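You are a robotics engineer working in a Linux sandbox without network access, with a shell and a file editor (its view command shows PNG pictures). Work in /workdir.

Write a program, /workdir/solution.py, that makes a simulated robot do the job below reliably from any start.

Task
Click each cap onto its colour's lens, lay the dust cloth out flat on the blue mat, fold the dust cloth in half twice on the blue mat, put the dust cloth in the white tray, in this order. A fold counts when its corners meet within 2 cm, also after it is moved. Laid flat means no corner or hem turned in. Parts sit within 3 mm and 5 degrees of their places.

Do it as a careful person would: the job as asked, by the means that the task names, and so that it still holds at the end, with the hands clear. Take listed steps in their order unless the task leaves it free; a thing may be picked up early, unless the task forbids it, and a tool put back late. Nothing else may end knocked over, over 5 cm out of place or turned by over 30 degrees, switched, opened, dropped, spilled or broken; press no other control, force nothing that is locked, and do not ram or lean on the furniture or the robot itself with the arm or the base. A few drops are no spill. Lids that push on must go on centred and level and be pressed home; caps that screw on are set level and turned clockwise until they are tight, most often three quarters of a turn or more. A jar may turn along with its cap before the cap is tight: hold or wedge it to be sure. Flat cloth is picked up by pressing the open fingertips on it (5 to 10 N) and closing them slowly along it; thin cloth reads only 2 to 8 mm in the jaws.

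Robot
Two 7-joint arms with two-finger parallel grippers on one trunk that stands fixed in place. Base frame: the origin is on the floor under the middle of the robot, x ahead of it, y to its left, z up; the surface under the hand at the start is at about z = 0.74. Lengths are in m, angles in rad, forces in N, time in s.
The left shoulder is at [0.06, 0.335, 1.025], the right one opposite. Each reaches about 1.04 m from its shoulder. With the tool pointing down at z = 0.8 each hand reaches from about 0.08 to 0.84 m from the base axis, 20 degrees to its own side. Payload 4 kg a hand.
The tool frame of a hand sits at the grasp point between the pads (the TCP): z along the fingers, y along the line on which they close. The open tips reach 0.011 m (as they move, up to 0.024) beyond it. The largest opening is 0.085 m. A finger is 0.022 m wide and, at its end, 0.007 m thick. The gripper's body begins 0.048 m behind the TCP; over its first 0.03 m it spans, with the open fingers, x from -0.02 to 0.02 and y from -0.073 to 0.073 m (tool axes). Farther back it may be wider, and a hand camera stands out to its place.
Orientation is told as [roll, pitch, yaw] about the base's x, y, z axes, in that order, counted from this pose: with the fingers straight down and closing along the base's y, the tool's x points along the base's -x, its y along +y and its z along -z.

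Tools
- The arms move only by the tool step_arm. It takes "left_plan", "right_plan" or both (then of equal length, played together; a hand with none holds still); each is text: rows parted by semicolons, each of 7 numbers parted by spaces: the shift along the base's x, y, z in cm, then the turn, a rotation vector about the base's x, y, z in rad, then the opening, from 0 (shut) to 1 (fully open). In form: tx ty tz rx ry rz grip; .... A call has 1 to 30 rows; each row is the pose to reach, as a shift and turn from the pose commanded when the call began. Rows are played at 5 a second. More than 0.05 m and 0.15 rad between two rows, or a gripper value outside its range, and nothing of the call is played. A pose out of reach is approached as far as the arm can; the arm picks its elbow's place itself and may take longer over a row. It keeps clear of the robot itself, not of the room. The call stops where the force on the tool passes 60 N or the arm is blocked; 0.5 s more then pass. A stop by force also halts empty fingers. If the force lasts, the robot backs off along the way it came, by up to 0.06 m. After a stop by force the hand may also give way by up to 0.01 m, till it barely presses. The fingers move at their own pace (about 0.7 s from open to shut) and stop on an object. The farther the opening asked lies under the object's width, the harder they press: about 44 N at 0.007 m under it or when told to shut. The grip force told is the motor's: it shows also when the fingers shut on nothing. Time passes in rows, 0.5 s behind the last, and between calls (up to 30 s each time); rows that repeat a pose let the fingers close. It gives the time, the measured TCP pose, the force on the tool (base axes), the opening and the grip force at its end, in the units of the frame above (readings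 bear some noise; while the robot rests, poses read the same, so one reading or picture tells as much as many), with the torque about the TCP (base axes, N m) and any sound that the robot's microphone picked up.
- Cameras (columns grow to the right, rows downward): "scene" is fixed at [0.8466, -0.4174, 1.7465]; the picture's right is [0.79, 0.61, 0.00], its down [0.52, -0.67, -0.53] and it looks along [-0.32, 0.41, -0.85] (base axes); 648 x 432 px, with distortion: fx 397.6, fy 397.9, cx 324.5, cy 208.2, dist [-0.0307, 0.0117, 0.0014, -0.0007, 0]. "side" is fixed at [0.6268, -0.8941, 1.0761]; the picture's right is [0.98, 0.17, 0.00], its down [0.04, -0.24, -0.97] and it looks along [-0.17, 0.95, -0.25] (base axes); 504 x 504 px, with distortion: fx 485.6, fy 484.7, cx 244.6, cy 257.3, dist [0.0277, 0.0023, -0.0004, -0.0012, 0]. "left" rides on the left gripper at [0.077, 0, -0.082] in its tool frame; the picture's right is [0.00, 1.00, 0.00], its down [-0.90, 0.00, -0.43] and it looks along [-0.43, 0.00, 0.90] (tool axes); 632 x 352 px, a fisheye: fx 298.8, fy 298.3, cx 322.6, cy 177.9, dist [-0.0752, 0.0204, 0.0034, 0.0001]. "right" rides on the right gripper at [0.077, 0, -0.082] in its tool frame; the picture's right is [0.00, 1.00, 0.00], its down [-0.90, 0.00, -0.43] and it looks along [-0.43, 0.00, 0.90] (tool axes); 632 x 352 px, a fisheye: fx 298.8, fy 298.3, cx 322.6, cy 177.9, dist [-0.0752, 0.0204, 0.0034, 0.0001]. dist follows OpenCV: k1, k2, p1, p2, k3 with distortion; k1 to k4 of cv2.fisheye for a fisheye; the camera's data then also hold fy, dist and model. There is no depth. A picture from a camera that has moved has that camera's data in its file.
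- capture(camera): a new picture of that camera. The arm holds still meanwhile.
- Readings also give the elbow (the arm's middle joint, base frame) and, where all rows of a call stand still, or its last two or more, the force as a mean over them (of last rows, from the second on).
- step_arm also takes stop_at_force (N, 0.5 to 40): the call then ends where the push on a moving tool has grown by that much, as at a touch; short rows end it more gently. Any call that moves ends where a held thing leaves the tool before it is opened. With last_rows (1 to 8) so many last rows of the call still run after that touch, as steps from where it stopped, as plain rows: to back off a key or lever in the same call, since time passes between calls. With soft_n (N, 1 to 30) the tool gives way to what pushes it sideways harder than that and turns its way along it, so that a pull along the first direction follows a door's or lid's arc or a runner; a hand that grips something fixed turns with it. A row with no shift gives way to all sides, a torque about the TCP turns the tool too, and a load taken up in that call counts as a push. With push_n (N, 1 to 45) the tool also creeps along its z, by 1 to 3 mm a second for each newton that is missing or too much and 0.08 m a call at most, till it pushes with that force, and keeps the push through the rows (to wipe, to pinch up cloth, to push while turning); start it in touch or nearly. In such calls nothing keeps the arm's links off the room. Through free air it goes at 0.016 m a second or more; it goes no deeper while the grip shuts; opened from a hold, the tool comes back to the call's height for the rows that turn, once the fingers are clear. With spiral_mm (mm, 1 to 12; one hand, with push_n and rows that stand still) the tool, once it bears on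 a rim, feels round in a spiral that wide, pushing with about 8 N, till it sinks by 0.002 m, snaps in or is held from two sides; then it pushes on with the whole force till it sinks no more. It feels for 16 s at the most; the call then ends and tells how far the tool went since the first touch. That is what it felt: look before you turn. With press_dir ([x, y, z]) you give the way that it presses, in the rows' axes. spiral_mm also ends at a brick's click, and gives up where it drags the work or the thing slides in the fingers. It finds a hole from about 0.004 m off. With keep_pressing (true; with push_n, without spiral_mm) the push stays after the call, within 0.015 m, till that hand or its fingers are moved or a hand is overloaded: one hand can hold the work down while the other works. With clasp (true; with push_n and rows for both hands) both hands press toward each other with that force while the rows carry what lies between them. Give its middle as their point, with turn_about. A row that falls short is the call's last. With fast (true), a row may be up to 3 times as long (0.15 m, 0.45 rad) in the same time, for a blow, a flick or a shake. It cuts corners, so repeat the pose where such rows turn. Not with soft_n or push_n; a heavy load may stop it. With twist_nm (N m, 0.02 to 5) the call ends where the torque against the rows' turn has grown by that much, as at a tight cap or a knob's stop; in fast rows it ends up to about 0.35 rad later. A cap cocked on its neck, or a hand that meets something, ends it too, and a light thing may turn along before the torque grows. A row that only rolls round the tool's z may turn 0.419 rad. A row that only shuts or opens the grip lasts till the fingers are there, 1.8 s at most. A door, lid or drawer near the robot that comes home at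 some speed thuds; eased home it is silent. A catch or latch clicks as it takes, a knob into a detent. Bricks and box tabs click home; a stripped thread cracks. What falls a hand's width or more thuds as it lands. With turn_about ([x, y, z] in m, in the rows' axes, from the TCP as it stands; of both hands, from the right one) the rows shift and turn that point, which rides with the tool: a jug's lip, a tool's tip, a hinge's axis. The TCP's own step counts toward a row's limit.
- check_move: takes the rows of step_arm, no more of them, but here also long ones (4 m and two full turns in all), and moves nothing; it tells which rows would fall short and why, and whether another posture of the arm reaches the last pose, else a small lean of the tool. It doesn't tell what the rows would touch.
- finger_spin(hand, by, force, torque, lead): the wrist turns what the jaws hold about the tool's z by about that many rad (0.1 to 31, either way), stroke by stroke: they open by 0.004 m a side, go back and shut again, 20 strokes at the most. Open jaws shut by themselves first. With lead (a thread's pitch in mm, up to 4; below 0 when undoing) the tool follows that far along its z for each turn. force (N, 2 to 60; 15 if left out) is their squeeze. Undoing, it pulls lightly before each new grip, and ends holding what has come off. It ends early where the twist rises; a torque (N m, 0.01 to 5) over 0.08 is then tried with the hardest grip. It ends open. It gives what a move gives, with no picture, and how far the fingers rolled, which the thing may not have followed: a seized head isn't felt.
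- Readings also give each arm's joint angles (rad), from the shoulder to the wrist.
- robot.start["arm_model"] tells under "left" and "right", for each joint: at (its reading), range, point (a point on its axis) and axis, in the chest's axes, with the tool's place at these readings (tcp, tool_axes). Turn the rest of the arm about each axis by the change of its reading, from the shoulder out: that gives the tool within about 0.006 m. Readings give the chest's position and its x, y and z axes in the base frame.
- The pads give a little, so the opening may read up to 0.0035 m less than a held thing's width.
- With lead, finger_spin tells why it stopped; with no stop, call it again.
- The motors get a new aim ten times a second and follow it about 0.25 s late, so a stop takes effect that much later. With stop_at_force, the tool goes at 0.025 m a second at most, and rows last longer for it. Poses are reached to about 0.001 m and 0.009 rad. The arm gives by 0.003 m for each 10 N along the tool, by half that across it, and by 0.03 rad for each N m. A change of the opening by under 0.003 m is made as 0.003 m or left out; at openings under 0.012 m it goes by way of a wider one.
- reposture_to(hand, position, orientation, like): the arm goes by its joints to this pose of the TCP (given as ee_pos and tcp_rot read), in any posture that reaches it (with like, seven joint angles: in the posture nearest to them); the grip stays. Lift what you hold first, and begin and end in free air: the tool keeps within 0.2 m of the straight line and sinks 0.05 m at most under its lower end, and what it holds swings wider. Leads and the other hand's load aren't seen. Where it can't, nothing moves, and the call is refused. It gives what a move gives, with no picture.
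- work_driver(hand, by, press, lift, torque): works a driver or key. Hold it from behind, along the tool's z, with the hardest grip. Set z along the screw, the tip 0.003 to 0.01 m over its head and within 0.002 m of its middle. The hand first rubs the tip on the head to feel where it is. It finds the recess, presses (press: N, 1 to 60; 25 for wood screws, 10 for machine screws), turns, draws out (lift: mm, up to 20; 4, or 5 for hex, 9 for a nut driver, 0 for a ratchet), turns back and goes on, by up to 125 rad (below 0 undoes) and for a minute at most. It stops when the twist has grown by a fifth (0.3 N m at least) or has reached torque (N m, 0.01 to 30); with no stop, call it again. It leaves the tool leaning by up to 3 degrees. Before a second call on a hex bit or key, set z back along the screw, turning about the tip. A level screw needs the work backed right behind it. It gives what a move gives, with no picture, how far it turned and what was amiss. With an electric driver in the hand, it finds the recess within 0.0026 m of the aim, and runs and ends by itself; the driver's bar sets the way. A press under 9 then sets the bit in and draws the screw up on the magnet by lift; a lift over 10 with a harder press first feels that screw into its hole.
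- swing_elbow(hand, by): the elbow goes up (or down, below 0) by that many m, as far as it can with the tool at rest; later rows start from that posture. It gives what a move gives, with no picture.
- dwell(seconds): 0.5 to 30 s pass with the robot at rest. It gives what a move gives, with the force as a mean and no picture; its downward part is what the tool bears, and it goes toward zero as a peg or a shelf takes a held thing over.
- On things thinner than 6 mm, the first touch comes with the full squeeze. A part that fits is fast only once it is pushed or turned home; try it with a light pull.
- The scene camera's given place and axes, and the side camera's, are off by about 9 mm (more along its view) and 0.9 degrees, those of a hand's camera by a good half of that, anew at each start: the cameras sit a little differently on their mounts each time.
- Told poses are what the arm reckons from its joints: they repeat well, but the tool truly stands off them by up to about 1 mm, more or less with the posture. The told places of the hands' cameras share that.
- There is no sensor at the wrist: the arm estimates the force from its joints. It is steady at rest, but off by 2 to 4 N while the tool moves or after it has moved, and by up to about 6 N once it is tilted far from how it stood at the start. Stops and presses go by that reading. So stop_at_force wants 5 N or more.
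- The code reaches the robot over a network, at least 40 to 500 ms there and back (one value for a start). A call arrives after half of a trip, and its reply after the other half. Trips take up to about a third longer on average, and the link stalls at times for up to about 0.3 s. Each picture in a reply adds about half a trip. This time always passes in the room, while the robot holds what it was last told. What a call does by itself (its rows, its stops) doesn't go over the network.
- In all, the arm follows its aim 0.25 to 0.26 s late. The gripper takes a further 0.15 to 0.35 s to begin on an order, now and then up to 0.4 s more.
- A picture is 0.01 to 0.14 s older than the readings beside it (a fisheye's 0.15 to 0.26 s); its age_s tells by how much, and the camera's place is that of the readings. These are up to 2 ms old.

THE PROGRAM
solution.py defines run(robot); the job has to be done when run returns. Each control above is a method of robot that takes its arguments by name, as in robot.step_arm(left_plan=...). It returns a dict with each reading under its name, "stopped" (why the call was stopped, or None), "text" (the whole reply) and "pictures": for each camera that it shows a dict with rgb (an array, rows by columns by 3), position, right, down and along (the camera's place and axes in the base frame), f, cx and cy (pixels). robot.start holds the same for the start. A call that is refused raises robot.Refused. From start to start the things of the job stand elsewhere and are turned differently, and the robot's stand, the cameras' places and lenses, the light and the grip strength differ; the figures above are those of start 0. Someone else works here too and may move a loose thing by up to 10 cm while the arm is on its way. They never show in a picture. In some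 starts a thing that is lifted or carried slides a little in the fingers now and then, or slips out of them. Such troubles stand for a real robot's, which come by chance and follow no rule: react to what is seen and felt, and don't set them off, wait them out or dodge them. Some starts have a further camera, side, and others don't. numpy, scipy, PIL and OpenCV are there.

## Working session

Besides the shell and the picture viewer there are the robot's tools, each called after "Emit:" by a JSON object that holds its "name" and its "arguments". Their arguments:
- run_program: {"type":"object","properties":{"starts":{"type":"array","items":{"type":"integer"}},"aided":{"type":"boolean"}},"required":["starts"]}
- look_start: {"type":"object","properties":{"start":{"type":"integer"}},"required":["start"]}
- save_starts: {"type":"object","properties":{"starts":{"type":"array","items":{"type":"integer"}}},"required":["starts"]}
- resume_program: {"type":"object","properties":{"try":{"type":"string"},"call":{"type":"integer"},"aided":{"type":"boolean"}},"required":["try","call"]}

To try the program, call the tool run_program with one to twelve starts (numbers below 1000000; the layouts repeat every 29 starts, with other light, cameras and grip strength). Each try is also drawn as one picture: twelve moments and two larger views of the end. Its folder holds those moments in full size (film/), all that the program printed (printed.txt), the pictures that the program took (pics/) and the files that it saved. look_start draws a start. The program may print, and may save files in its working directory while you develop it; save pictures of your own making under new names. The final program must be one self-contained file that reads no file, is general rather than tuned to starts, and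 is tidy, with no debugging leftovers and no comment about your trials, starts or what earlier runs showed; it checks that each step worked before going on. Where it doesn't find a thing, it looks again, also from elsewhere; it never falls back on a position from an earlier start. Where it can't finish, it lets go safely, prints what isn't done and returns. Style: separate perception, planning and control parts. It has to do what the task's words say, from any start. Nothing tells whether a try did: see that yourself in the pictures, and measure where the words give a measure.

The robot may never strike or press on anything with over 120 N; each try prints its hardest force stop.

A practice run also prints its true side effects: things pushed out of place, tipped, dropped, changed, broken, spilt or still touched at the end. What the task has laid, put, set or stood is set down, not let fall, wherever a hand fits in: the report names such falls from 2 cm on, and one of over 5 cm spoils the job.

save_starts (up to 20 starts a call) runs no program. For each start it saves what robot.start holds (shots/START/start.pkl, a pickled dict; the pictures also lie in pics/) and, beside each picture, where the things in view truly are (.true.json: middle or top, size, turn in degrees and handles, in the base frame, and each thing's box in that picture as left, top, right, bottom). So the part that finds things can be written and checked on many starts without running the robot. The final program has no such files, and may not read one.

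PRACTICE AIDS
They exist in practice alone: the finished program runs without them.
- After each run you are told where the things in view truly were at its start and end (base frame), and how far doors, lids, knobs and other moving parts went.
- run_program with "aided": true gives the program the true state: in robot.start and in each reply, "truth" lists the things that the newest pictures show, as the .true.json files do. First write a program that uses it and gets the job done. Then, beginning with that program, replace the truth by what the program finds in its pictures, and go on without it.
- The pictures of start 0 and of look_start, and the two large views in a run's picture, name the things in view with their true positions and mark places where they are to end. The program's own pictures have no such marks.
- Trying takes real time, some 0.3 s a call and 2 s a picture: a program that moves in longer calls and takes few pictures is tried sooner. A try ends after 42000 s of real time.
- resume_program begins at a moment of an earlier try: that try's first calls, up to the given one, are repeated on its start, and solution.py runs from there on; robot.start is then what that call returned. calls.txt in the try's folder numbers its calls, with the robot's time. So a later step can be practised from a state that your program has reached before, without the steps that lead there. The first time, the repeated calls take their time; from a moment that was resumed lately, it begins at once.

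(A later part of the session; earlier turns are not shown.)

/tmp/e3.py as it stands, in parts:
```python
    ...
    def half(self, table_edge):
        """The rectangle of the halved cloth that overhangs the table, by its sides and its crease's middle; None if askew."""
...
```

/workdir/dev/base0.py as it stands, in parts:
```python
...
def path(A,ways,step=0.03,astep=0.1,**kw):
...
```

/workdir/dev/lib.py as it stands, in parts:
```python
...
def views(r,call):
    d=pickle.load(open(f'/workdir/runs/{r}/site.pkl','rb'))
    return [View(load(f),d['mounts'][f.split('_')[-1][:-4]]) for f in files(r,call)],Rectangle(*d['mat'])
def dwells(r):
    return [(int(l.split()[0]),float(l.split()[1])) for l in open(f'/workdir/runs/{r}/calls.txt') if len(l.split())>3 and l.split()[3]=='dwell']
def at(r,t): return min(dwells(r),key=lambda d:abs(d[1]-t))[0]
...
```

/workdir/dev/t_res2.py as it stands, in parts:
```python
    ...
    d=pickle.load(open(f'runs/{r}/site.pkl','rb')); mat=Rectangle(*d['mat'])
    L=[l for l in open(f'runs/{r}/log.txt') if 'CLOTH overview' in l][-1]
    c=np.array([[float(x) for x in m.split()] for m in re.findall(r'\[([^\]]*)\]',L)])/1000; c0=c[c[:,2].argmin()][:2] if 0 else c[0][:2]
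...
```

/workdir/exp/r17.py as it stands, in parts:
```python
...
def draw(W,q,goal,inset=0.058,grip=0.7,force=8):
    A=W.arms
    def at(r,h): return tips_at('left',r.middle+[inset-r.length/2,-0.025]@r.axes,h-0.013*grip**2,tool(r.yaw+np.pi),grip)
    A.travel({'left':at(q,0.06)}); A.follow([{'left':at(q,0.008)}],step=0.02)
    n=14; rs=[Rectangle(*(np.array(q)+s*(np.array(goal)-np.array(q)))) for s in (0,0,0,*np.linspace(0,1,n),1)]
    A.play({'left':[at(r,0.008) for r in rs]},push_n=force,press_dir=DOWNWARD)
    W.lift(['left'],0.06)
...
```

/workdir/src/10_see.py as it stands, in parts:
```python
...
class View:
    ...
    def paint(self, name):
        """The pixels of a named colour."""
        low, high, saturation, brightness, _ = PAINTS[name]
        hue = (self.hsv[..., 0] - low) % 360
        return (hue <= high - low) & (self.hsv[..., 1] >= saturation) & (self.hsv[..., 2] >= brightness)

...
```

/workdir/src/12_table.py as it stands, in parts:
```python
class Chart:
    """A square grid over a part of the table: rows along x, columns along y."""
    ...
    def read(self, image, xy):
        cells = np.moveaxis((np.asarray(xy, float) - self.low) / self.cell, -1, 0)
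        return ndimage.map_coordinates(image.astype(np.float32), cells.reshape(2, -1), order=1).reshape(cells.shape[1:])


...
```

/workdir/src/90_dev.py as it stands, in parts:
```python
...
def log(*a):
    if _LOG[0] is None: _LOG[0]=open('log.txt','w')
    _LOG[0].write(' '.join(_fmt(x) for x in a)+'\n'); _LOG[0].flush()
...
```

Emit:
{"name": "run_program", "arguments": {"starts": [10,3,18,20,23,26], "aided": true}}

```text
start 10: the program ran to its end; ended at 1174 s after 615 calls; force stops 0; side effects: none; picture: runs/122_start10/film.png
truly, at the start (base frame, m): purple lens cap middle [0.492, -0.493, 0.746], turned 87.0 degrees; red lens cap middle [0.463, -0.393, 0.746], turned 129.0 degrees; yellow lens cap middle [0.538, -0.421, 0.746], turned -98.0 degrees; green lens cap middle [0.746, -0.416, 0.746], turned -86.0 degrees; blue lens cap middle [0.662, -0.394, 0.746], turned -164.0 degrees; dust cloth middle [0.634, 0.02, 0.751], its own corners [[0.554, -0.204, 0.743], [0.687, -0.106, 0.743], [0.722, 0.237, 0.761], [0.605, 0.144, 0.743]], 39% lying open; blue mat top [0.675, -0.01, 0.742], turned -90.0 degrees; white tray top [0.602, 0.39, 0.744], turned -89.0 degrees; chamber cover middle [0.58, -0.57, 0.757], turned -90.0 degrees; scrap tray middle [0.72, -0.57, 0.751], turned -90.0 degrees
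truly, at the end (base frame, m): purple lens cap middle [0.503, -0.32, 0.776], turned 64.0 degrees; red lens cap middle [0.555, -0.32, 0.782], turned 136.0 degrees; yellow lens cap middle [0.611, -0.32, 0.79], turned -98.0 degrees; green lens cap middle [0.67, -0.32, 0.778], turned -50.0 degrees; blue lens cap middle [0.733, -0.32, 0.786], turned -130.0 degrees; dust cloth middle [0.76, 0.021, 0.749], its own corners [[0.622, -0.162, 0.743], [0.914, -0.126, 0.741], [0.799, 0.132, 0.743], [0.624, 0.087, 0.747]], 69% lying open; blue mat top [0.675, -0.01, 0.742], turned -90.0 degrees; white tray top [0.602, 0.39, 0.744], turned -89.0 degrees; chamber cover middle [0.58, -0.57, 0.757], turned -90.0 degrees; white tray middle [0.602, 0.39, 0.755], turned -89.0 degrees; scrap tray middle [0.72, -0.57, 0.751], turned -90.0 degrees
cloth: the second fold is askew
cloth: it has left the fingers
cloth: the hands would meet
cloth: the hands would meet
Not done: folding the cloth, putting the cloth in the tray.

start 3: the program ran to its end; ended at 399 s after 241 calls; force stops 0; side effects: none; picture: runs/122_start3/film.png
truly, at the start (base frame, m): purple lens cap middle [0.68, -0.404, 0.746], turned -147.0 degrees; red lens cap middle [0.59, -0.352, 0.746], turned 109.0 degrees; yellow lens cap middle [0.658, -0.336, 0.746], turned -20.0 degrees; green lens cap middle [0.749, -0.363, 0.746], turned -108.0 degrees; blue lens cap middle [0.487, -0.395, 0.746], turned -19.0 degrees; dust cloth middle [0.631, 0.083, 0.751], its own corners [[0.51, -0.122, 0.743], [0.657, -0.049, 0.743], [0.758, 0.28, 0.761], [0.627, 0.211, 0.743]], 38% lying open; blue mat top [0.675, 0.04, 0.742], turned -90.0 degrees; white tray top [0.673, 0.436, 0.744], turned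 -91.0 degrees; chamber cover middle [0.58, -0.52, 0.757], turned -90.0 degrees; scrap tray middle [0.72, -0.52, 0.751], turned -90.0 degrees
truly, at the end (base frame, m): purple lens cap middle [0.503, -0.27, 0.776], turned -118.0 degrees; red lens cap middle [0.555, -0.27, 0.782], turned 125.0 degrees; yellow lens cap middle [0.611, -0.27, 0.79], turned 26.0 degrees; green lens cap middle [0.67, -0.27, 0.778], turned -92.0 degrees; blue lens cap middle [0.733, -0.27, 0.786], turned 50.0 degrees; dust cloth middle [0.664, 0.436, 0.751], its own corners [[0.57, 0.374, 0.747], [0.566, 0.376, 0.752], [0.582, 0.375, 0.751], [0.569, 0.374, 0.749]], 25% lying open; blue mat top [0.675, 0.04, 0.742], turned -90.0 degrees; white tray top [0.673, 0.436, 0.744], turned -91.0 degrees; chamber cover middle [0.579, -0.523, 0.757], turned -90.0 degrees; white tray middle [0.673, 0.436, 0.755], turned -91.0 degrees; scrap tray middle [0.72, -0.52, 0.751], turned -90.0 degrees
red cap: it was not between the fingers
Done: the lenses are capped and the folded cloth is in the tray.

start 18: the program ran to its end; ended at 387 s after 231 calls; force stops 0; side effects: none; picture: runs/122_start18/film.png
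truly, at the start (base frame, m): purple lens cap middle [0.727, -0.337, 0.746], turned -113.0 degrees; red lens cap middle [0.519, -0.385, 0.746], turned -164.0 degrees; yellow lens cap middle [0.534, -0.296, 0.746], turned -81.0 degrees; green lens cap middle [0.755, -0.277, 0.746], turned -100.0 degrees; blue lens cap middle [0.658, -0.305, 0.746], turned -133.0 degrees; dust cloth middle [0.684, 0.084, 0.751], its own corners [[0.506, -0.074, 0.743], [0.669, -0.048, 0.743], [0.872, 0.226, 0.765], [0.718, 0.208, 0.743]], 39% lying open; blue mat top [0.675, 0.09, 0.742], turned -90.0 degrees; white tray top [0.613, 0.477, 0.744], turned -92.0 degrees; chamber cover middle [0.58, -0.47, 0.757], turned -90.0 degrees; white tray middle [0.613, 0.477, 0.755], turned -92.0 degrees
truly, at the end (base frame, m): purple lens cap middle [0.503, -0.22, 0.776], turned -119.0 degrees; red lens cap middle [0.555, -0.22, 0.782], turned -141.0 degrees; yellow lens cap middle [0.611, -0.22, 0.79], turned -68.0 degrees; green lens cap middle [0.67, -0.22, 0.778], turned -105.0 degrees; blue lens cap middle [0.733, -0.22, 0.786], turned -122.0 degrees; dust cloth middle [0.608, 0.478, 0.75], its own corners [[0.51, 0.417, 0.75], [0.518, 0.415, 0.76], [0.516, 0.406, 0.753], [0.51, 0.419, 0.752]], 27% lying open; blue mat top [0.675, 0.09, 0.742], turned -90.0 degrees; white tray top [0.613, 0.477, 0.744], turned -92.0 degrees; chamber cover middle [0.58, -0.47, 0.757], turned -90.0 degrees; white tray middle [0.613, 0.477, 0.755], turned -92.0 degrees; scrap tray middle [0.72, -0.47, 0.751], turned -90.0 degrees
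Done: the lenses are capped and the folded cloth is in the tray.

start 20: the program ran to its end; ended at 563 s after 259 calls; force stops 0; side effects: none; picture: runs/122_start20/film.png
truly, at the start (base frame, m): purple lens cap middle [0.679, -0.394, 0.746], turned -60.0 degrees; red lens cap middle [0.584, -0.353, 0.746], turned -91.0 degrees; yellow lens cap middle [0.474, -0.479, 0.746], turned 30.0 degrees; green lens cap middle [0.746, -0.381, 0.746], turned 132.0 degrees; blue lens cap middle [0.493, -0.363, 0.746], turned -162.0 degrees; dust cloth middle [0.616, 0.021, 0.751], its own corners [[0.486, -0.178, 0.743], [0.635, -0.114, 0.743], [0.755, 0.211, 0.76], [0.618, 0.148, 0.743]], 39% lying open; blue mat top [0.675, 0.04, 0.742], turned -90.0 degrees; white tray top [0.613, 0.445, 0.744], turned -89.0 degrees; chamber cover middle [0.58, -0.52, 0.757], turned -90.0 degrees; scrap tray middle [0.72, -0.52, 0.751], turned -90.0 degrees
truly, at the end (base frame, m): purple lens cap middle [0.503, -0.27, 0.776], turned -37.0 degrees; red lens cap middle [0.555, -0.27, 0.782], turned -125.0 degrees; yellow lens cap middle [0.611, -0.27, 0.79], turned 7.0 degrees; green lens cap middle [0.67, -0.27, 0.778], turned 160.0 degrees; blue lens cap middle [0.733, -0.27, 0.786], turned -83.0 degrees; dust cloth middle [0.603, 0.448, 0.751], its own corners [[0.509, 0.381, 0.745], [0.516, 0.372, 0.748], [0.518, 0.37, 0.747], [0.515, 0.382, 0.747]], 27% lying open; blue mat top [0.675, 0.04, 0.742], turned -90.0 degrees; white tray top [0.613, 0.445, 0.744], turned -89.0 degrees; chamber cover middle [0.58, -0.52, 0.757], turned -90.0 degrees; white tray middle [0.613, 0.445, 0.755], turned -89.0 degrees; scrap tray middle [0.72, -0.52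, 0.751], turned -90.0 degrees
Done: the lenses are capped and the folded cloth is in the tray.

start 23: the program ran to its end; ended at 514 s after 273 calls; force stops 0; side effects: none; picture: runs/122_start23/film.png
truly, at the start (base frame, m): purple lens cap middle [0.77, -0.499, 0.746], turned 80.0 degrees; red lens cap middle [0.753, -0.433, 0.746], turned 13.0 degrees; yellow lens cap middle [0.481, -0.471, 0.746], turned -97.0 degrees; green lens cap middle [0.671, -0.453, 0.746], turned 61.0 degrees; blue lens cap middle [0.569, -0.453, 0.746], turned -61.0 degrees; dust cloth middle [0.667, -0.033, 0.751], its own corners [[0.587, -0.256, 0.743], [0.718, -0.159, 0.743], [0.754, 0.185, 0.762], [0.638, 0.092, 0.743]], 38% lying open; blue mat top [0.675, -0.06, 0.742], turned -90.0 degrees; white tray top [0.698, 0.343, 0.744], turned -88.0 degrees; chamber cover middle [0.58, -0.62, 0.757], turned -90.0 degrees; scrap tray middle [0.72, -0.62, 0.751], turned -90.0 degrees
truly, at the end (base frame, m): purple lens cap middle [0.503, -0.37, 0.776], turned 91.0 degrees; red lens cap middle [0.555, -0.37, 0.782], turned 24.0 degrees; yellow lens cap middle [0.611, -0.37, 0.79], turned -120.0 degrees; green lens cap middle [0.67, -0.37, 0.778], turned 44.0 degrees; blue lens cap middle [0.733, -0.37, 0.786], turned 17.0 degrees; dust cloth middle [0.685, 0.343, 0.752], its own corners [[0.593, 0.274, 0.758], [0.603, 0.28, 0.763], [0.613, 0.282, 0.758], [0.597, 0.277, 0.76]], 25% lying open; blue mat top [0.675, -0.06, 0.742], turned -90.0 degrees; white tray top [0.698, 0.343, 0.744], turned -88.0 degrees; white tray middle [0.698, 0.343, 0.755], turned -88.0 degrees; chamber cover middle [0.58, -0.62, 0.757], turned -90.0 degrees; scrap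 tray middle [0.72, -0.62, 0.751], turned -90.0 degrees
red cap: it was not between the fingers
red cap: it was not between the fingers
red cap: it was not between the fingers
Done: the lenses are capped and the folded cloth is in the tray.

start 26: the program ran to its end; ended at 482 s after 293 calls; force stops 0; side effects: none; picture: runs/122_start26/film.png
truly, at the start (base frame, m): purple lens cap middle [0.732, -0.282, 0.746], turned 120.0 degrees; red lens cap middle [0.648, -0.287, 0.746], turned -174.0 degrees; yellow lens cap middle [0.447, -0.266, 0.746], turned -52.0 degrees; green lens cap middle [0.497, -0.421, 0.746], turned 167.0 degrees; blue lens cap middle [0.566, -0.297, 0.746], turned -166.0 degrees; dust cloth middle [0.639, 0.078, 0.751], its own corners [[0.485, -0.102, 0.743], [0.642, -0.056, 0.743], [0.8, 0.25, 0.761], [0.658, 0.205, 0.743]], 39% lying open; blue mat top [0.675, 0.09, 0.742], turned -90.0 degrees; white tray top [0.68, 0.485, 0.744], turned -87.0 degrees; chamber cover middle [0.58, -0.47, 0.757], turned -90.0 degrees
truly, at the end (base frame, m): purple lens cap middle [0.503, -0.22, 0.776], turned 114.0 degrees; red lens cap middle [0.607, -0.371, 0.746], turned -178.0 degrees; yellow lens cap middle [0.611, -0.22, 0.79], turned -39.0 degrees; green lens cap middle [0.67, -0.22, 0.778], turned -130.0 degrees; blue lens cap middle [0.733, -0.22, 0.786], turned -169.0 degrees; dust cloth middle [0.672, 0.491, 0.751], its own corners [[0.579, 0.425, 0.745], [0.581, 0.416, 0.749], [0.588, 0.407, 0.745], [0.583, 0.424, 0.746]], 27% lying open; blue mat top [0.675, 0.09, 0.742], turned -90.0 degrees; white tray top [0.68, 0.485, 0.744], turned -87.0 degrees; chamber cover middle [0.58, -0.47, 0.757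], turned -90.0 degrees; white tray middle [0.68, 0.485, 0.755], turned -87.0 degrees; scrap tray middle [0.72, -0.47, 0.751], turned -90.0 degrees
red cap: it was not between the fingers
red cap: it was not between the fingers
red cap: it was not between the fingers
red cap: it was not between the fingers
red cap: it was not between the fingers
red cap: it was not between the fingers
red cap: it was not between the fingers
red cap: it was not between the fingers
Not done: the red cap.
```

```bash
cd /workdir; cat > dev/sum.py <<'EOF'
import sys,re,glob
for d in sorted(glob.glob(f'/workdir/runs/{sys.argv[1]}_start*')):
    t=open(d+'/log.txt').read(); g=lambda p: re.findall(p,t)
    print(d.split('start')[-1].rjust(3),'caps',*g(r'CAPS (.*)'),'| spreads',len(g(r'\nspread')),'slides',len(g(r' slide ')),'| half',*g(r'CLOTH half.*\] (\d\d:.*) open'),'| before',*g(r'before (.*) w'),'| end',*g(r'  stow (.*) w')[-1:],'|',*g(r'DONE (.*)'),*g(r'(CRASH)'))
    tr=g(r'TROUBLE (.*)')
    if tr: print('      ','; '.join(f'{x} x{tr.count(x)}' for x in dict.fromkeys(tr)))
EOF
python3 dev/sum.py 122; grep -h "red \|grasp" runs/122_start26/log.txt | head -14 | cut -c1-170;  grep -h "red \|grasp" runs/122_start23/log.txt | head -12 | cut -c1-170; cat src/14_caps.py
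```

```text
 10 caps () 214.8000 | spreads 7 slides 1 | half 21:5 30:3 | before [-2.0 -5.8] [-0.1 -2.2] [1.2 -4.1] max 9 | end [0.9 -6.0] [1.0 -2.0] [3.0 -3.0] max 9 | (folding the cloth putting the cloth in the tray) 1174.4000
       the second fold is askew x1; it has left the fingers x1; the hands would meet x2
 18 caps () 180.9000 | spreads 1 slides 1 | half 21:11 30:2 | before [2.2 -6.0] [3.2 -12.6] [0.6 -1.3] max 13 | end [8.1 -1.6] [6.5 -10.7] [-0.1 2.0] max 14 | () 387.3000
 20 caps () 290.3000 | spreads 1 slides 2 | half 21:7 30:4 | before [4.7 -10.1] [7.4 -8.4] [5.0 -0.1] max 11 | end [6.8 -9.2] [8.7 -11.2] [6.0 0.9] max 14 | () 563.0000
 23 caps () 283.7000 | spreads 1 slides 1 | half 21:2 30:2 | before [6.6 6.8] [20.0 7.1] [1.8 1.4] max 21 | end [10.2 5.6] [20 7.3] [4.1 2.9] max 22 | () 514.1000
       red it was not between the fingers x3
 26 caps (the red cap) 263.8000 | spreads 1 slides 1 | half 21:4 30:2 | before [0.4 -12.8] [5.8 -21] [1.8 -2.6] max 21 | end [1.5 -9.1] [8.0 -18.5] [3.9 -1.2] max 20 | (the red cap) 481.6000
       red it was not between the fingers x8
  3 caps () 195.7000 | spreads 1 slides 1 | half 21:2 30:2 | before [-4.1 0.7] [12.4 3.3] [0.9 -0.4] max 17 | end [-4.0 1.9] [12.0 1.2] [-1.0 -0.0] max 16 | () 399.3000
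       red it was not between the fingers x1
 grasp [733 -281 740] [732 -281 740] 2692 0.88
red ([649 -286] 0.0161) yaw 1.3 merit 8
 grasp [649 -286 740] None 2409 0.75
TROUBLE red it was not between the fingers
red ([608 -371] 0.0166) yaw 1.0 merit 8
 grasp [608 -371 740] None 2409 0.75
TROUBLE red it was not between the fingers
red ([608 -370] 0.0167) yaw 1.0 merit 8
 grasp [608 -370 740] None 2409 0.75
TROUBLE red it was not between the fingers
red ([608 -370] 0.0167) yaw 1.0 merit 8
 grasp [608 -370 740] None 2409 0.75
TROUBLE red it was not between the fingers
red ([608 -371] 0.0167) yaw 1.0 merit 8
 grasp [772 -499 740] [771 -498 740] 2375 0.83
red ([755 -433] 0.0159) yaw -1.0 merit 7
 grasp [755 -433 740] [754 -433 740] 1509 0.50
TROUBLE red it was not between the fingers
red ([755 -432] 0.0159) yaw -1.0 merit 6
 grasp [755 -432 740] [754 -431 740] 1081 0.38
TROUBLE red it was not between the fingers
red ([756 -432] 0.0157) yaw -1.0 merit 6
 grasp [756 -432 740] [755 -432 740] 1132 0.50
TROUBLE red it was not between the fingers
red ([757 -431] 0.0157) yaw -0.9 merit 5
 grasp [757 -431 740] [756 -430 740] 2187 0.54

# ---------------------------------------------------------------------------
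# Perception: caps and lenses
# ---------------------------------------------------------------------------

CAP_HEIGHT = 0.012
EDGE_SHADE = 0.001
Cap = namedtuple("Cap", "xy radius")


def off_cylinder(view, rays, xy, radius, bottom, top):
    """How far rays pass outside an upright cylinder; below 0 where they hit it."""
    first, last = view.on_level(rays, top), view.on_level(rays, bottom)
    way = last - first
    share = (((xy - first) * way).sum(1) / np.maximum((way * way).sum(1), 1e-12)).clip(0, 1)
    return np.linalg.norm(first + share[:, None] * way - xy, axis=1) - radius


def fit_cap(view, pixels, middle, radius, play):
    """The cap at a known level whose outline some edge pixels follow, and how much of it they cover."""
    rays = view.bearings(pixels)

    def errors(guess):
        return off_cylinder(view, rays, guess[:2], guess[2], middle[2], middle[2] + CAP_HEIGHT)

    found = fit(errors, [*middle[:2], radius], [0.01, 0.01, play], narrowing(0.008, 0.0008, 8))
    on_outline = view.on_level(rays[np.abs(errors(found)) < 0.001], middle[2] + CAP_HEIGHT / 2) - found[:2]
    sectors = np.bincount((np.arctan2(*on_outline.T) % (2 * np.pi) * 12 / np.pi).astype(int), minlength=24)
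    return Cap(found[:2], found[2] + EDGE_SHADE), np.mean(sectors >= 2)


def find_caps(view, colour, lenses):
    """The round, cap-sized things of a colour that lie on the table, the roundest first."""
    found = []
    pixels = view.edges(colour)
    for patch in patches(view.paint(colour), 60):
        patch = ndimage.binary_fill_holes(patch)
        rim = pixels[within(grown(patch, 3) & ~grown(patch, -3), pixels)]
        if len(rim) < 30:
            continue
        rays = view.bearings(rim)
        outline = view.on_level(rays, TABLE_Z + CAP_HEIGHT)
        on_lens = any(np.mean(np.minimum(*lens.off_parts(view, rays)) < 0.004) > 0.5 for lens in lenses)
        if on_lens or not 0.02 < np.ptp(outline, axis=0).max() < 0.075:
            continue
        cap, covered = fit_cap(view, rim, point(outline.mean(0), TABLE_Z), 0.018, 0.01)
        if 0.012 < cap.radius < 0.025 and covered > 0.7:
            found.append((-covered, len(found), cap))
    return [cap for _, _, cap in sorted(found)]


def cap_near(view, colour, middle, radius):
    """Where a cap is that should have the middle of its underside near a point, or None."""
    def near(pixels, margin):
        rays = view.bearings(pixels)
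        return pixels[off_cylinder(view, rays, middle[:2], radius, middle[2], middle[2] + CAP_HEIGHT) < margin]

    painted = near(np.argwhere(view.paint(colour))[:, ::-1], 0) if view.paint(colour).any() else []
    rim = near(view.edges(colour), 0.01)
    if len(painted) < 200 or len(rim) < 60:
        return None
    cap, covered = fit_cap(view, rim, middle, radius - EDGE_SHADE, 0.0003)
    DEBUG["held"] = "%d %.2f" % (len(painted), covered)  # DEV
    return point(cap.xy, middle[2]) if covered > 0.35 else None


def clutter(views, chart):
    """Where none of the views shows bare table."""
    bare = np.zeros(chart.xy.shape[:2], bool)
    for view in views:
        seen = chart.draw(view, view.smooth, TABLE_Z)
        tint = seen / np.maximum(seen.sum(2, keepdims=True), 1e-6)
        likely = chart.draw(view, view.paint("table"), TABLE_Z) > 0.99
        if likely.sum() > 500:
            bare |= likely & (np.linalg.norm(tint - np.median(tint[likely], axis=0), axis=2) < 0.035)
    return grown(grown(~bare, -1), 1)


class Lens(namedtuple("Lens", "x y shoulder band barrel band_height barrel_height")):
    """A coloured band, whose top is the shoulder, with the narrower dark barrel standing on it."""

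    @property
    def xy(self):
        return np.array([self.x, self.y])

    @property
    def top(self):
        return self.shoulder + self.barrel_height

    def off_parts(self, view, rays):
        return (off_cylinder(view, rays, self.xy, self.band, self.shoulder - self.band_height, self.shoulder),
                off_cylinder(view, rays, self.xy, self.barrel, self.shoulder, self.top))


def rough_lens(views, colour, chart, allowed):
    """The ring of a colour, dark within and bare without, on which the views agree best."""
    masks = [np.dstack([view.paint(colour), (view.brightness < 0.7) & ~view.paint("table"), view.paint("table")])
             for view in views]
    offset = np.hypot(*np.mgrid[-16:17, -16:17]) * chart.cell
    best = (0.03, None)
    for z in np.arange(TABLE_Z + 0.02, TABLE_Z + 0.07, 0.005):
        coloured, dark, bare = cv2.split(np.mean([chart.draw(view, mask, z) for view, mask in zip(views, masks)], 0))
        for radius in (0.012, 0.014, 0.016, 0.018, 0.02, 0.022):
            ring, disc, beyond = (np.float32(part) / part.sum() for part in (
                np.abs(offset - radius) < 0.002, offset < radius - 0.003, np.abs(offset - radius - 0.006) < 0.002))
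            score = (cv2.filter2D(coloured, -1, ring) * cv2.filter2D(dark, -1, disc) ** 2
                     * cv2.filter2D(bare, -1, beyond) * allowed)
            if score.max() > best[0]:
                xy = chart.place(np.unravel_index(score.argmax(), score.shape))
                best = (score.max(), Lens(*xy, z, radius + 0.002, radius - 0.002, 0.006, 0.01))
    DEBUG.setdefault("ring", []).append(best[0])  # DEV
    return best[1]


def fit_lens(views, colour, lens, spread):
    """The lens whose band and barrel match the edges of its colour."""
    for inward, loose in ((0.004, 0.004), (0.001, 0.0015)):
        borders = []
        for view in views:
            pixels = view.edges(colour)
            rays = view.bearings(pixels[within(grown(view.paint(colour), 2), pixels)])
            band, barrel = lens.off_parts(view, rays)
            borders.append(rays[(band < inward + 0.002) & (barrel > -inward)])

        def errors(guess):
            band, barrel = np.hstack([Lens(*guess).off_parts(view, rays) for view, rays in zip(views, borders)])
            return np.where(np.abs(band) < np.abs(barrel), band, barrel)

        lens = Lens(*fit(errors, lens, spread, narrowing(loose, 0.001, 8)))
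    DEBUG["lens"] = (np.median(np.abs(errors(lens))), len(errors(lens)))  # DEV
    return lens


def find_lenses(views, chart, mat):
    """The lenses by colour. Blue comes last, as the glass of every lens is bluish."""
    found = {}
    allowed = mat.outside(chart.xy) > 0.015
    for colour in CAP_COLOURS:
        lens = rough_lens(views, colour, chart, allowed)
        if lens:
            found[colour] = fit_lens(views, colour, lens, [0.004, 0.004, 0.008, 0.003, 0.003, 0.001, 0.001])
            allowed &= np.linalg.norm(chart.xy - lens.xy, axis=2) > 0.035
    return found


def agreed_cap(views, colour, lenses):
    """The cap that most of the views show at one place; of equals, the one seen last."""
    sightings = [cap for view in views[::-1] for cap in find_caps(view, colour, lenses)]
    if not sightings:
        return None
    alike = max(([other for other in sightings if np.linalg.norm(other.xy - cap.xy) < 0.008] for cap in sightings), key=len)
    return Cap(np.median([cap.xy for cap in alike], 0), np.median([cap.radius for cap in alike]))


def cap_seat(view, colour, lens):
    """Whether a lens, seen from near by and aslant, is "bare" or has its cap "proud" or "home"."""
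    top = cap_near(view, colour, point(lens.xy, lens.shoulder), lens.band)
    facing = azimuth(view.frame()[0][:2] - lens.xy)

    def flank(angle):
        heights = lens.shoulder + np.arange(-0.002, 0.009, 0.0005)
        side = lens.xy + lens.band * heading(facing + angle)
        values = ndimage.uniform_filter1d(within(view.brightness, view.project([point(side, z) for z in heights])), 3)
        return values.min() / values.max()

    lid = view.project([point(lens.xy + 0.5 * lens.band * heading(k), lens.top + 0.003) for k in range(6)])
    bright, closed = np.median(within(view.brightness, lid)), [flank(angle) for angle in (-0.8, 0, 0.8)]
    DEBUG["seat"] = (top is not None and top[:2] - lens.xy, "bright %.2f closed %.2f %.2f %.2f" % (bright, *closed))  # DEV
    if top is None or max(closed) < 0.5 and bright < 0.6:
        return "bare"
    return "home" if min(closed) > 0.5 else "proud"
```

```bash
cd /workdir && python3 - <<'EOF'
import sys; sys.path.insert(0,'/workdir/dev')
from lib import *
ims=[]
for r,idx in (('122_start26',(9,11,12)),('122_start23',(9,10,12))):
    D=dwells(r)
    for i in (8,9,10,11):
        vs,m=views(r,D[i][0]); v=vs[0]
        im=v.rgb[:,:,::-1].copy(); mk=im.copy(); mk[v.paint('red')]=(0,255,0)
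        ims.append(np.vstack([im[130:330,170:480],mk[130:330,170:480]]))
        c=v.hsv[225:245,312:332].reshape(-1,3); print(r,i,D[i],np.percentile((c[:,0]+180)%360-180,[10,50,90]).round(0),np.percentile(c[:,1],[10,50,90]).round(2),np.median(c[:,2]).round(2))
cv2.imwrite('v/a.png',np.vstack([np.hstack(ims[:4]),np.hstack(ims[4:])]))
EOF
```

```text
122_start26 8 (44, 61.3) [43. 45. 46.] [0.22 0.22 0.23] 0.68
122_start26 9 (48, 66.0) [-145. -144. -143.] [0.28 0.29 0.31] 0.64
122_start26 10 (54, 73.5) [20. 21. 21.] [0.75 0.78 0.79] 0.71
122_start26 11 (58, 78.5) [32. 37. 48.] [0.41 0.57 0.78] 0.36
122_start23 8 (44, 69.4) [-150. -136.   -1.] [0.13 0.68 0.9 ] 0.02
122_start23 9 (47, 73.2) [-151. -135.    7.] [0.11 0.56 0.86] 0.02
122_start23 10 (52, 79.6) [40. 41. 43.] [0.21 0.22 0.22] 0.69
122_start23 11 (58, 87.4) [-151. -139. -127.] [0.58 0.78 0.94] 0.02
```

View /workdir/v/a.png

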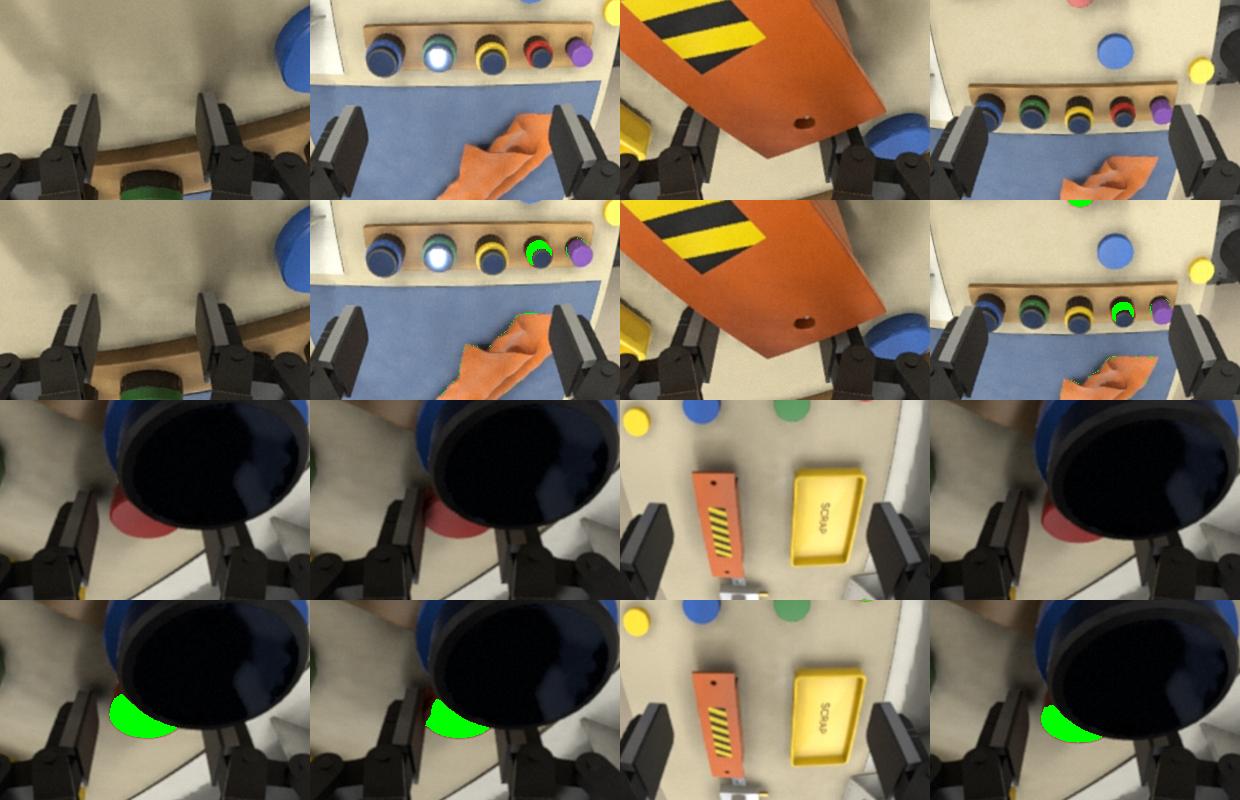

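```bash
cd /workdir && cat src/22_capplan.py; for s in 23 26 3 18 20 10; do echo == $s; grep "pinch\|off \|CLOTH half\|scoop over\|rot \|released\|before" runs/122_start$s/log.txt | tail -n +3 | head -9 | grep -v "pinch 0.000 (([lr] c. w.\.. \[[^]]*\]))$" | cut -c1-130; done
```

```text
# ---------------------------------------------------------------------------
# Planning: how to hold a cap
# ---------------------------------------------------------------------------

CAP_TILT = 0.25
CAP_PLAY = 0.007


class Obstacles:
    """What stands on the table besides the caps: low clutter, the lenses, and tall things behind them."""

    def __init__(self, chart, cluttered, lenses, caps):
        self.chart, self.lenses = chart, lenses
        for cap in caps:
            cluttered = cluttered & (np.linalg.norm(chart.xy - cap.xy, axis=2) > cap.radius + 0.005)
        behind = chart.xy[..., 0] > max(lens.x for lens in lenses) + 0.065
        self.to_low = ndimage.distance_transform_edt(~cluttered) * chart.cell
        self.to_tall = ndimage.distance_transform_edt(~(cluttered & behind)) * chart.cell

    def clearance(self, middles, radii, caps):
        """The least clearance of some balls from these things and some caps."""
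        xy = middles[:, :2]
        charted = np.clip(xy, self.chart.xy[0, 0], self.chart.xy[-1, -1])
        sides = [(self.chart.read(self.to_low, charted), TABLE_Z + 0.035),
                 (self.chart.read(self.to_tall, charted), TABLE_Z + 0.26)]
        sides += [(np.linalg.norm(xy - lens.xy, axis=1) - lens.band, lens.top + 0.004) for lens in self.lenses]
        sides += [(np.linalg.norm(xy - cap.xy, axis=1) - cap.radius, TABLE_Z + 0.02) for cap in caps]
        return min((np.hypot(side.clip(0), (middles[:, 2] - top).clip(0)) - radii).min() for side, top in sides)


def finger_balls(grip):
    """Balls (x, y, z, radius) in the tool frame round the fingers at an opening."""
    half = grip * FULL_OPENING / 2
    pads = [[x, half + 0.004, z, 0.005] for x in (-0.007, 0, 0.007) for z in (0.017, 0.005)]
    one = np.array(pads + [[0, half + 0.008, -0.01, 0.012], [0, half + 0.014, -0.03, 0.016]])
    return np.vstack([one, one * [1, -1, 1, 1]])


def cap_pose(middle, yaw, grip):
    """The pose in which the fingers hold a cap whose underside is at this point."""
    R = tool(yaw, CAP_TILT)
    lowest = FINGER_HALF_WIDTH * np.sin(CAP_TILT) + 0.001
    return Pose(middle + lowest * UP - tip_ahead(grip) * R[:, 2], R, grip)


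def cap_grip(cap):
    return 2 * (cap.radius + CAP_PLAY) / FULL_OPENING


def pressing_pose(top, yaw):
    """The pose with the shut fingertips flat on a point."""
    return Pose(top + TIP_AHEAD * UP, tool(yaw), 0)


def best_yaw(hand, pose_at, clearance, wound):
    """The yaw whose pose keeps the hand clear and in reach, and rolls the wrist little from a winding."""
    def merit(yaw):
        pose = pose_at(yaw)
        shape = np.vstack([finger_balls(pose.grip), HAND_BALLS[3:]])
        roll = winding(hand, pose)
        reach = WRIST_REACH - wrist_distance(hand, point(pose.p, TABLE_Z + 0.1), pose.R)
        room = clearance(pose.p + shape[:, :3] @ pose.R.T, shape[:, 3])
        return (min(room, 0.008) + 5 * min(reach, 0) + 0.05 * min(abs(wrap(roll)) - 0.45, 0)
                - 0.001 * abs(roll - wound))

    yaw = max(np.arange(-np.pi, np.pi, 0.1), key=merit)
    DEBUG["yaw"] = "yaw %.1f merit %.0f" % (yaw, 1000 * merit(yaw))  # DEV
    return yaw

== 23
 pinch 0.000 ((l c1 w2.4 [-16.7 -176 18.4]) (r c0 w2.7 [-23 173 19.3]))
 off left 0.0033 (0.1818 -0.1753)
 off right 0.0005 (0.1751 -0.1742)
 CLOTH half t404 [500 -172 744] [401 106 730] 21:2 30:2 open 0.52 top 0.769
 scoop overhang 0.0352 (r c1 w2.7 [-11.4 1.0 -20])
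  rot -0 moved [0.1 3.3] [-0.2 -1.5] [7.6 22] [7.2 21] [-0.7 -0.2]
  released [-6.9 -7.3] [-0.7 -0.2] [12.7 0.8] [-5.2 -5.8]
   before [6.6 6.8] [20.0 7.1] [1.8 1.4] max 21 w85.3
 scoop overhang 0.0233 (l c2 w5.7 [23 -0.8 -5.2])
== 26
 pinch 0.004 ((l c1 w2.9 [-16.2 -178 19.6]) (r c0 w2.5 [-21 174 17.6]))
 off left 0.0033 (0.1757 -0.1692)
 off right 0.0002 (0.1754 -0.1751)
 CLOTH half t372 [501 -133 744] [401 144 728] 21:4 30:2 open 0.52 top 0.769
 scoop overhang 0.0350 (r c1 w2.9 [-12.7 0.6 -19.0])
  rot 8 moved [-1.0 0.9] [-1.9 1.3] [11.6 14.1] [10.9 16.9] [-1.2 -1.5]
  released [1.3 -8.8] [3.0 -22] [9.2 -29] [3.4 -11.2]
   before [0.4 -12.8] [5.8 -21] [1.8 -2.6] max 21 w85.0
 scoop overhang 0.0233 (l c0 w4.3 [15.8 1.3 -19.8])
== 3
 pinch 0.000 ((l c1 w2.4 [-15.2 -178 17.6]) (r c3 w2.4 [-24 -173 18.8]))
 off left 0.0030 (0.1767 -0.1708)
 off right 0.0009 (0.1753 -0.1735)
 CLOTH half t298 [502 -133 744] [400 143 728] 21:2 30:2 open 0.51 top 0.770
 scoop overhang 0.0330 (r c1 w2.4 [-11.8 0.2 -19.7])
  rot -2 moved [1.0 8.4] [-0.8 0.3] [4.7 12.1] [3.2 13.8] [-2.1 -0.2]
  released [10.4 -3.9] [6.3 -3.4] [23 -0.0] [11.3 -4.3]
   before [-4.1 0.7] [12.4 3.3] [0.9 -0.4] max 17 w85.3
 scoop overhang 0.0233 (l c2 w5.7 [26 -1.0 -5.2])
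== 18
 pinch 0.000 ((l c1 w2.4 [-23 -169 13.3]) (r c3 w3.2 [-18.2 -174 17.9]))
 off left 0.0002 (0.1841 -0.1838)
 off right 0.0011 (0.1733 -0.1755)
 CLOTH half t285 [496 -127 744] [405 152 724] 21:11 30:2 open 0.51 top 0.769
 scoop overhang 0.0364 (r c1 w2.9 [-13.6 -0.6 -13.3])
  rot -3 moved [1.7 10.1] [1.0 -0.4] [9.4 8.3] [3.7 10.3] [0.7 -1.4]
  released [0.2 6.2] [2.3 0.2] [3.1 -6.5] [0.8 5.0]
   before [2.2 -6.0] [3.2 -12.6] [0.6 -1.3] max 13 w85.1
 scoop overhang 0.0233 (l c0 w4.8 [23 2.3 -10.9])
== 20
 pinch 0.000 ((l c1 w2.8 [-14.8 -178 17.5]) (r c3 w2.5 [-25 -172 17.6]))
 off left 0.0019 (0.1798 -0.1760)
 off right 0.0021 (0.1774 -0.1733)
 CLOTH half t436 [502 -137 744] [405 143 724] 21:7 30:4 open 0.52 top 0.769
 scoop overhang 0.0357 (r c1 w2.5 [-12.8 0.4 -17.7])
  rot 7 moved [-5.6 1.2] [0.0 -2.4] [17.2 15.4] [15.3 20.0] [5.0 -1.8]
  released [1.1 -14.6] [7.2 -24] [9.6 -22] [6.1 -14.0]
   before [4.7 -10.1] [7.4 -8.4] [5.0 -0.1] max 11 w85.1
 scoop overhang 0.0233 (l c3 w4.5 [22 0.6 -15.3])
== 10
 pinch 0.000 ((l c1 w2.8 [-20 -176 18.6]) (r c0 w2.5 [-19.9 174 18.1]))
 off left 0.0042 (0.1781 -0.1696)
 off right 0.0006 (0.1746 -0.1735)
 CLOTH half t318 [500 -130 744] [401 146 722] 21:5 30:3 open 0.51 top 0.770
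 scoop overhang 0.0347 (r c1 w2.8 [-15.9 -0.1 -20])
  rot 4 moved [-1.2 3.5] [-1.9 3.0] [10.0 10.3] [9.3 19.7] [-1.0 0.3]
  released [4.0 3.3] [2.0 -2.5] [3.9 1.0] [5.2 -0.8]
   before [-2.0 -5.8] [-0.1 -2.2] [1.2 -4.1] max 9 w85.1
 scoop overhang 0.0233 (l c0 w4.8 [26 2.0 -19.6])
```

```bash
cd /workdir && for d in runs/08[6-9]_start* runs/09[01]_start*; do [ -f $d/log.txt ] && python3 - $d <<'EOF'
import sys,re
t=open(sys.argv[1]+'/log.txt').read()
v=re.findall(r'VARIANT \d+ (.*)',t); r=re.findall(r'rot (\S+) moved (\[[^]]*\])',t); l=re.findall(r'landed (.*)',t); s=re.findall(r'released (.*)',t); o=re.findall(r'scoop overhang \S+ \(r (c\d) w\S+ (\[[^]]*\])',t)
if s: print(sys.argv[1][5:].replace('_start','/'),*[x.replace('000','') for x in v],*o[0],*r[0],'L',*l[:1],'R',s[0])
EOF
done; for b in 089 090pin; do grep -h "^FLIP_ARC\|^LANDING_LEAN\|landings = \|np.sin(roll)" src_bak_$b/24_clothplan.py | cut -c1-150; done
```

```text
091/10 (0.0100 1.0600) c1 [-10.6 0.7 -17.5] 2 [1.8 14.9] L [-3.6 7.7] [25 7.4] [24 12.3] [-2.7 7.3] R [4.5 3.9] [-0.4 2.9] [5.5 -1.0] [5.9 2.1]
091/12 (0.0080 1.0) c1 [-15.4 0.3 -19.4] 2 [-1.2 3.7] L [-2.9 2.5] [24 4.4] [24 8.0] [0.2 2.2] R [10.8 -3.7] [2.4 4.5] [17.5 -5.7] [13.9 -4.0]
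091/15 (0.0020 1.0600) c1 [-17.7 1.1 -19.2] 7 [-5.8 2.8] L [-4.9 -9.3] [24 -0.7] [24 4.3] [-5.4 -10.1] R [-0.4 -9.5] [0.2 -14.5] [1.7 -11.9] [-0.1 -10.9]
091/16 (0.0080 1.0) c1 [-14.3 0.9 -15.0] -1 [-7.0 3.7] L [-11.2 1.7] [21 3.4] [19.3 11.3] [-10.3 1.4] R [-6.1 -4.5] [-6.1 -4.5] [-3.9 -4.3] [-4.9 -4.0]
091/2 (0.0080 1.0) c2 [-21 0.9 -5.1] 0 [0.4 9.6] L [0.5 -17.5] [16.9 20] [13.7 3.1] [-4.4 -5.0] R [2.0 -19.2] [-9.9 5.7] [4.7 -0.9] [-3.8 -6.3]
091/9 (0.0100 1.0600) c1 [-13.7 0.4 -20.0] 0 [-1.0 9.6] L [-5.3 -6.6] [22 6.9] [22 6.9] [-4.9 -5.7] R [7.6 -12.0] [3.0 -2.5] [15.4 -1.2] [9.0 -11.5]
LANDING_LEAN = -0.15
FLIP_ARC = ([0, 0.025, 0.1, 0.25, 0.4, 0.6, 0.8, 0.95], [0.01, 0.045, 0.078, 0.102, 0.095, 0.07, 0.045, 0.03])
        landings = {"right": [inserted, 0.022], "left": [inserted + span, 0.023]}
                "left": tips_at("left", left, height + (more - 0.02) * np.sin(roll),
LANDING_LEAN = -0.15
FLIP_ARC = ([0, 0.025, 0.1, 0.25, 0.4, 0.6, 0.82], [0.01, 0.045, 0.078, 0.098, 0.09, 0.066, 0.038])
                         "left": tips_at("left", held["left"] + share * way - 0.003 * self.along, height - 0.02 * np.sin(roll), R)})Traceback (most recent call last):
  File "<stdin>", line 4, in <module>
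IndexError: list index out of range
```

```bash
cd /workdir && python3 - <<'EOF'
import sys,re; sys.path.insert(0,'/workdir/dev')
from lib import *
rows=[]
for s in (26,20,23,3):
    r=f'122_start{s}'; t=float(re.findall(r'CLOTH half t(\d+)',open(f'runs/{r}/log.txt').read())[0]); D=dwells(r); i=[d[0] for d in D].index(at(r,t))
    print(s,D[i:i+3])
    vs=views(r,D[i+1][0])[0]; ov,m=views(r,D[i+2][0])
    ims=[cv2.resize(v.rgb[:,40:600,::-1],None,fx=0.72,fy=0.72,interpolation=cv2.INTER_AREA) for v in vs]
    ch=Chart((0.40,m.y-0.2),(0.72,m.y+0.14),0.32/253); a=[ch.draw(v,v.rgb[:,:,::-1],0.75)[:253] for v in ov]
    ims.append(np.uint8(np.where(a[1].sum(2,keepdims=True)>0,a[1],a[0]))[::-1,::-1])
    rows.append(np.hstack(ims))
cv2.imwrite('v/a.png',np.vstack(rows))
EOF
```

```text
26 [(249, 371.5), (257, 397.8), (266, 425.9)]
20 [(215, 435.5), (223, 465.4), (232, 499.1)]
23 [(229, 403.5), (237, 432.6), (246, 455.1)]
3 [(197, 298.4), (205, 326.2), (214, 347.0)]
```

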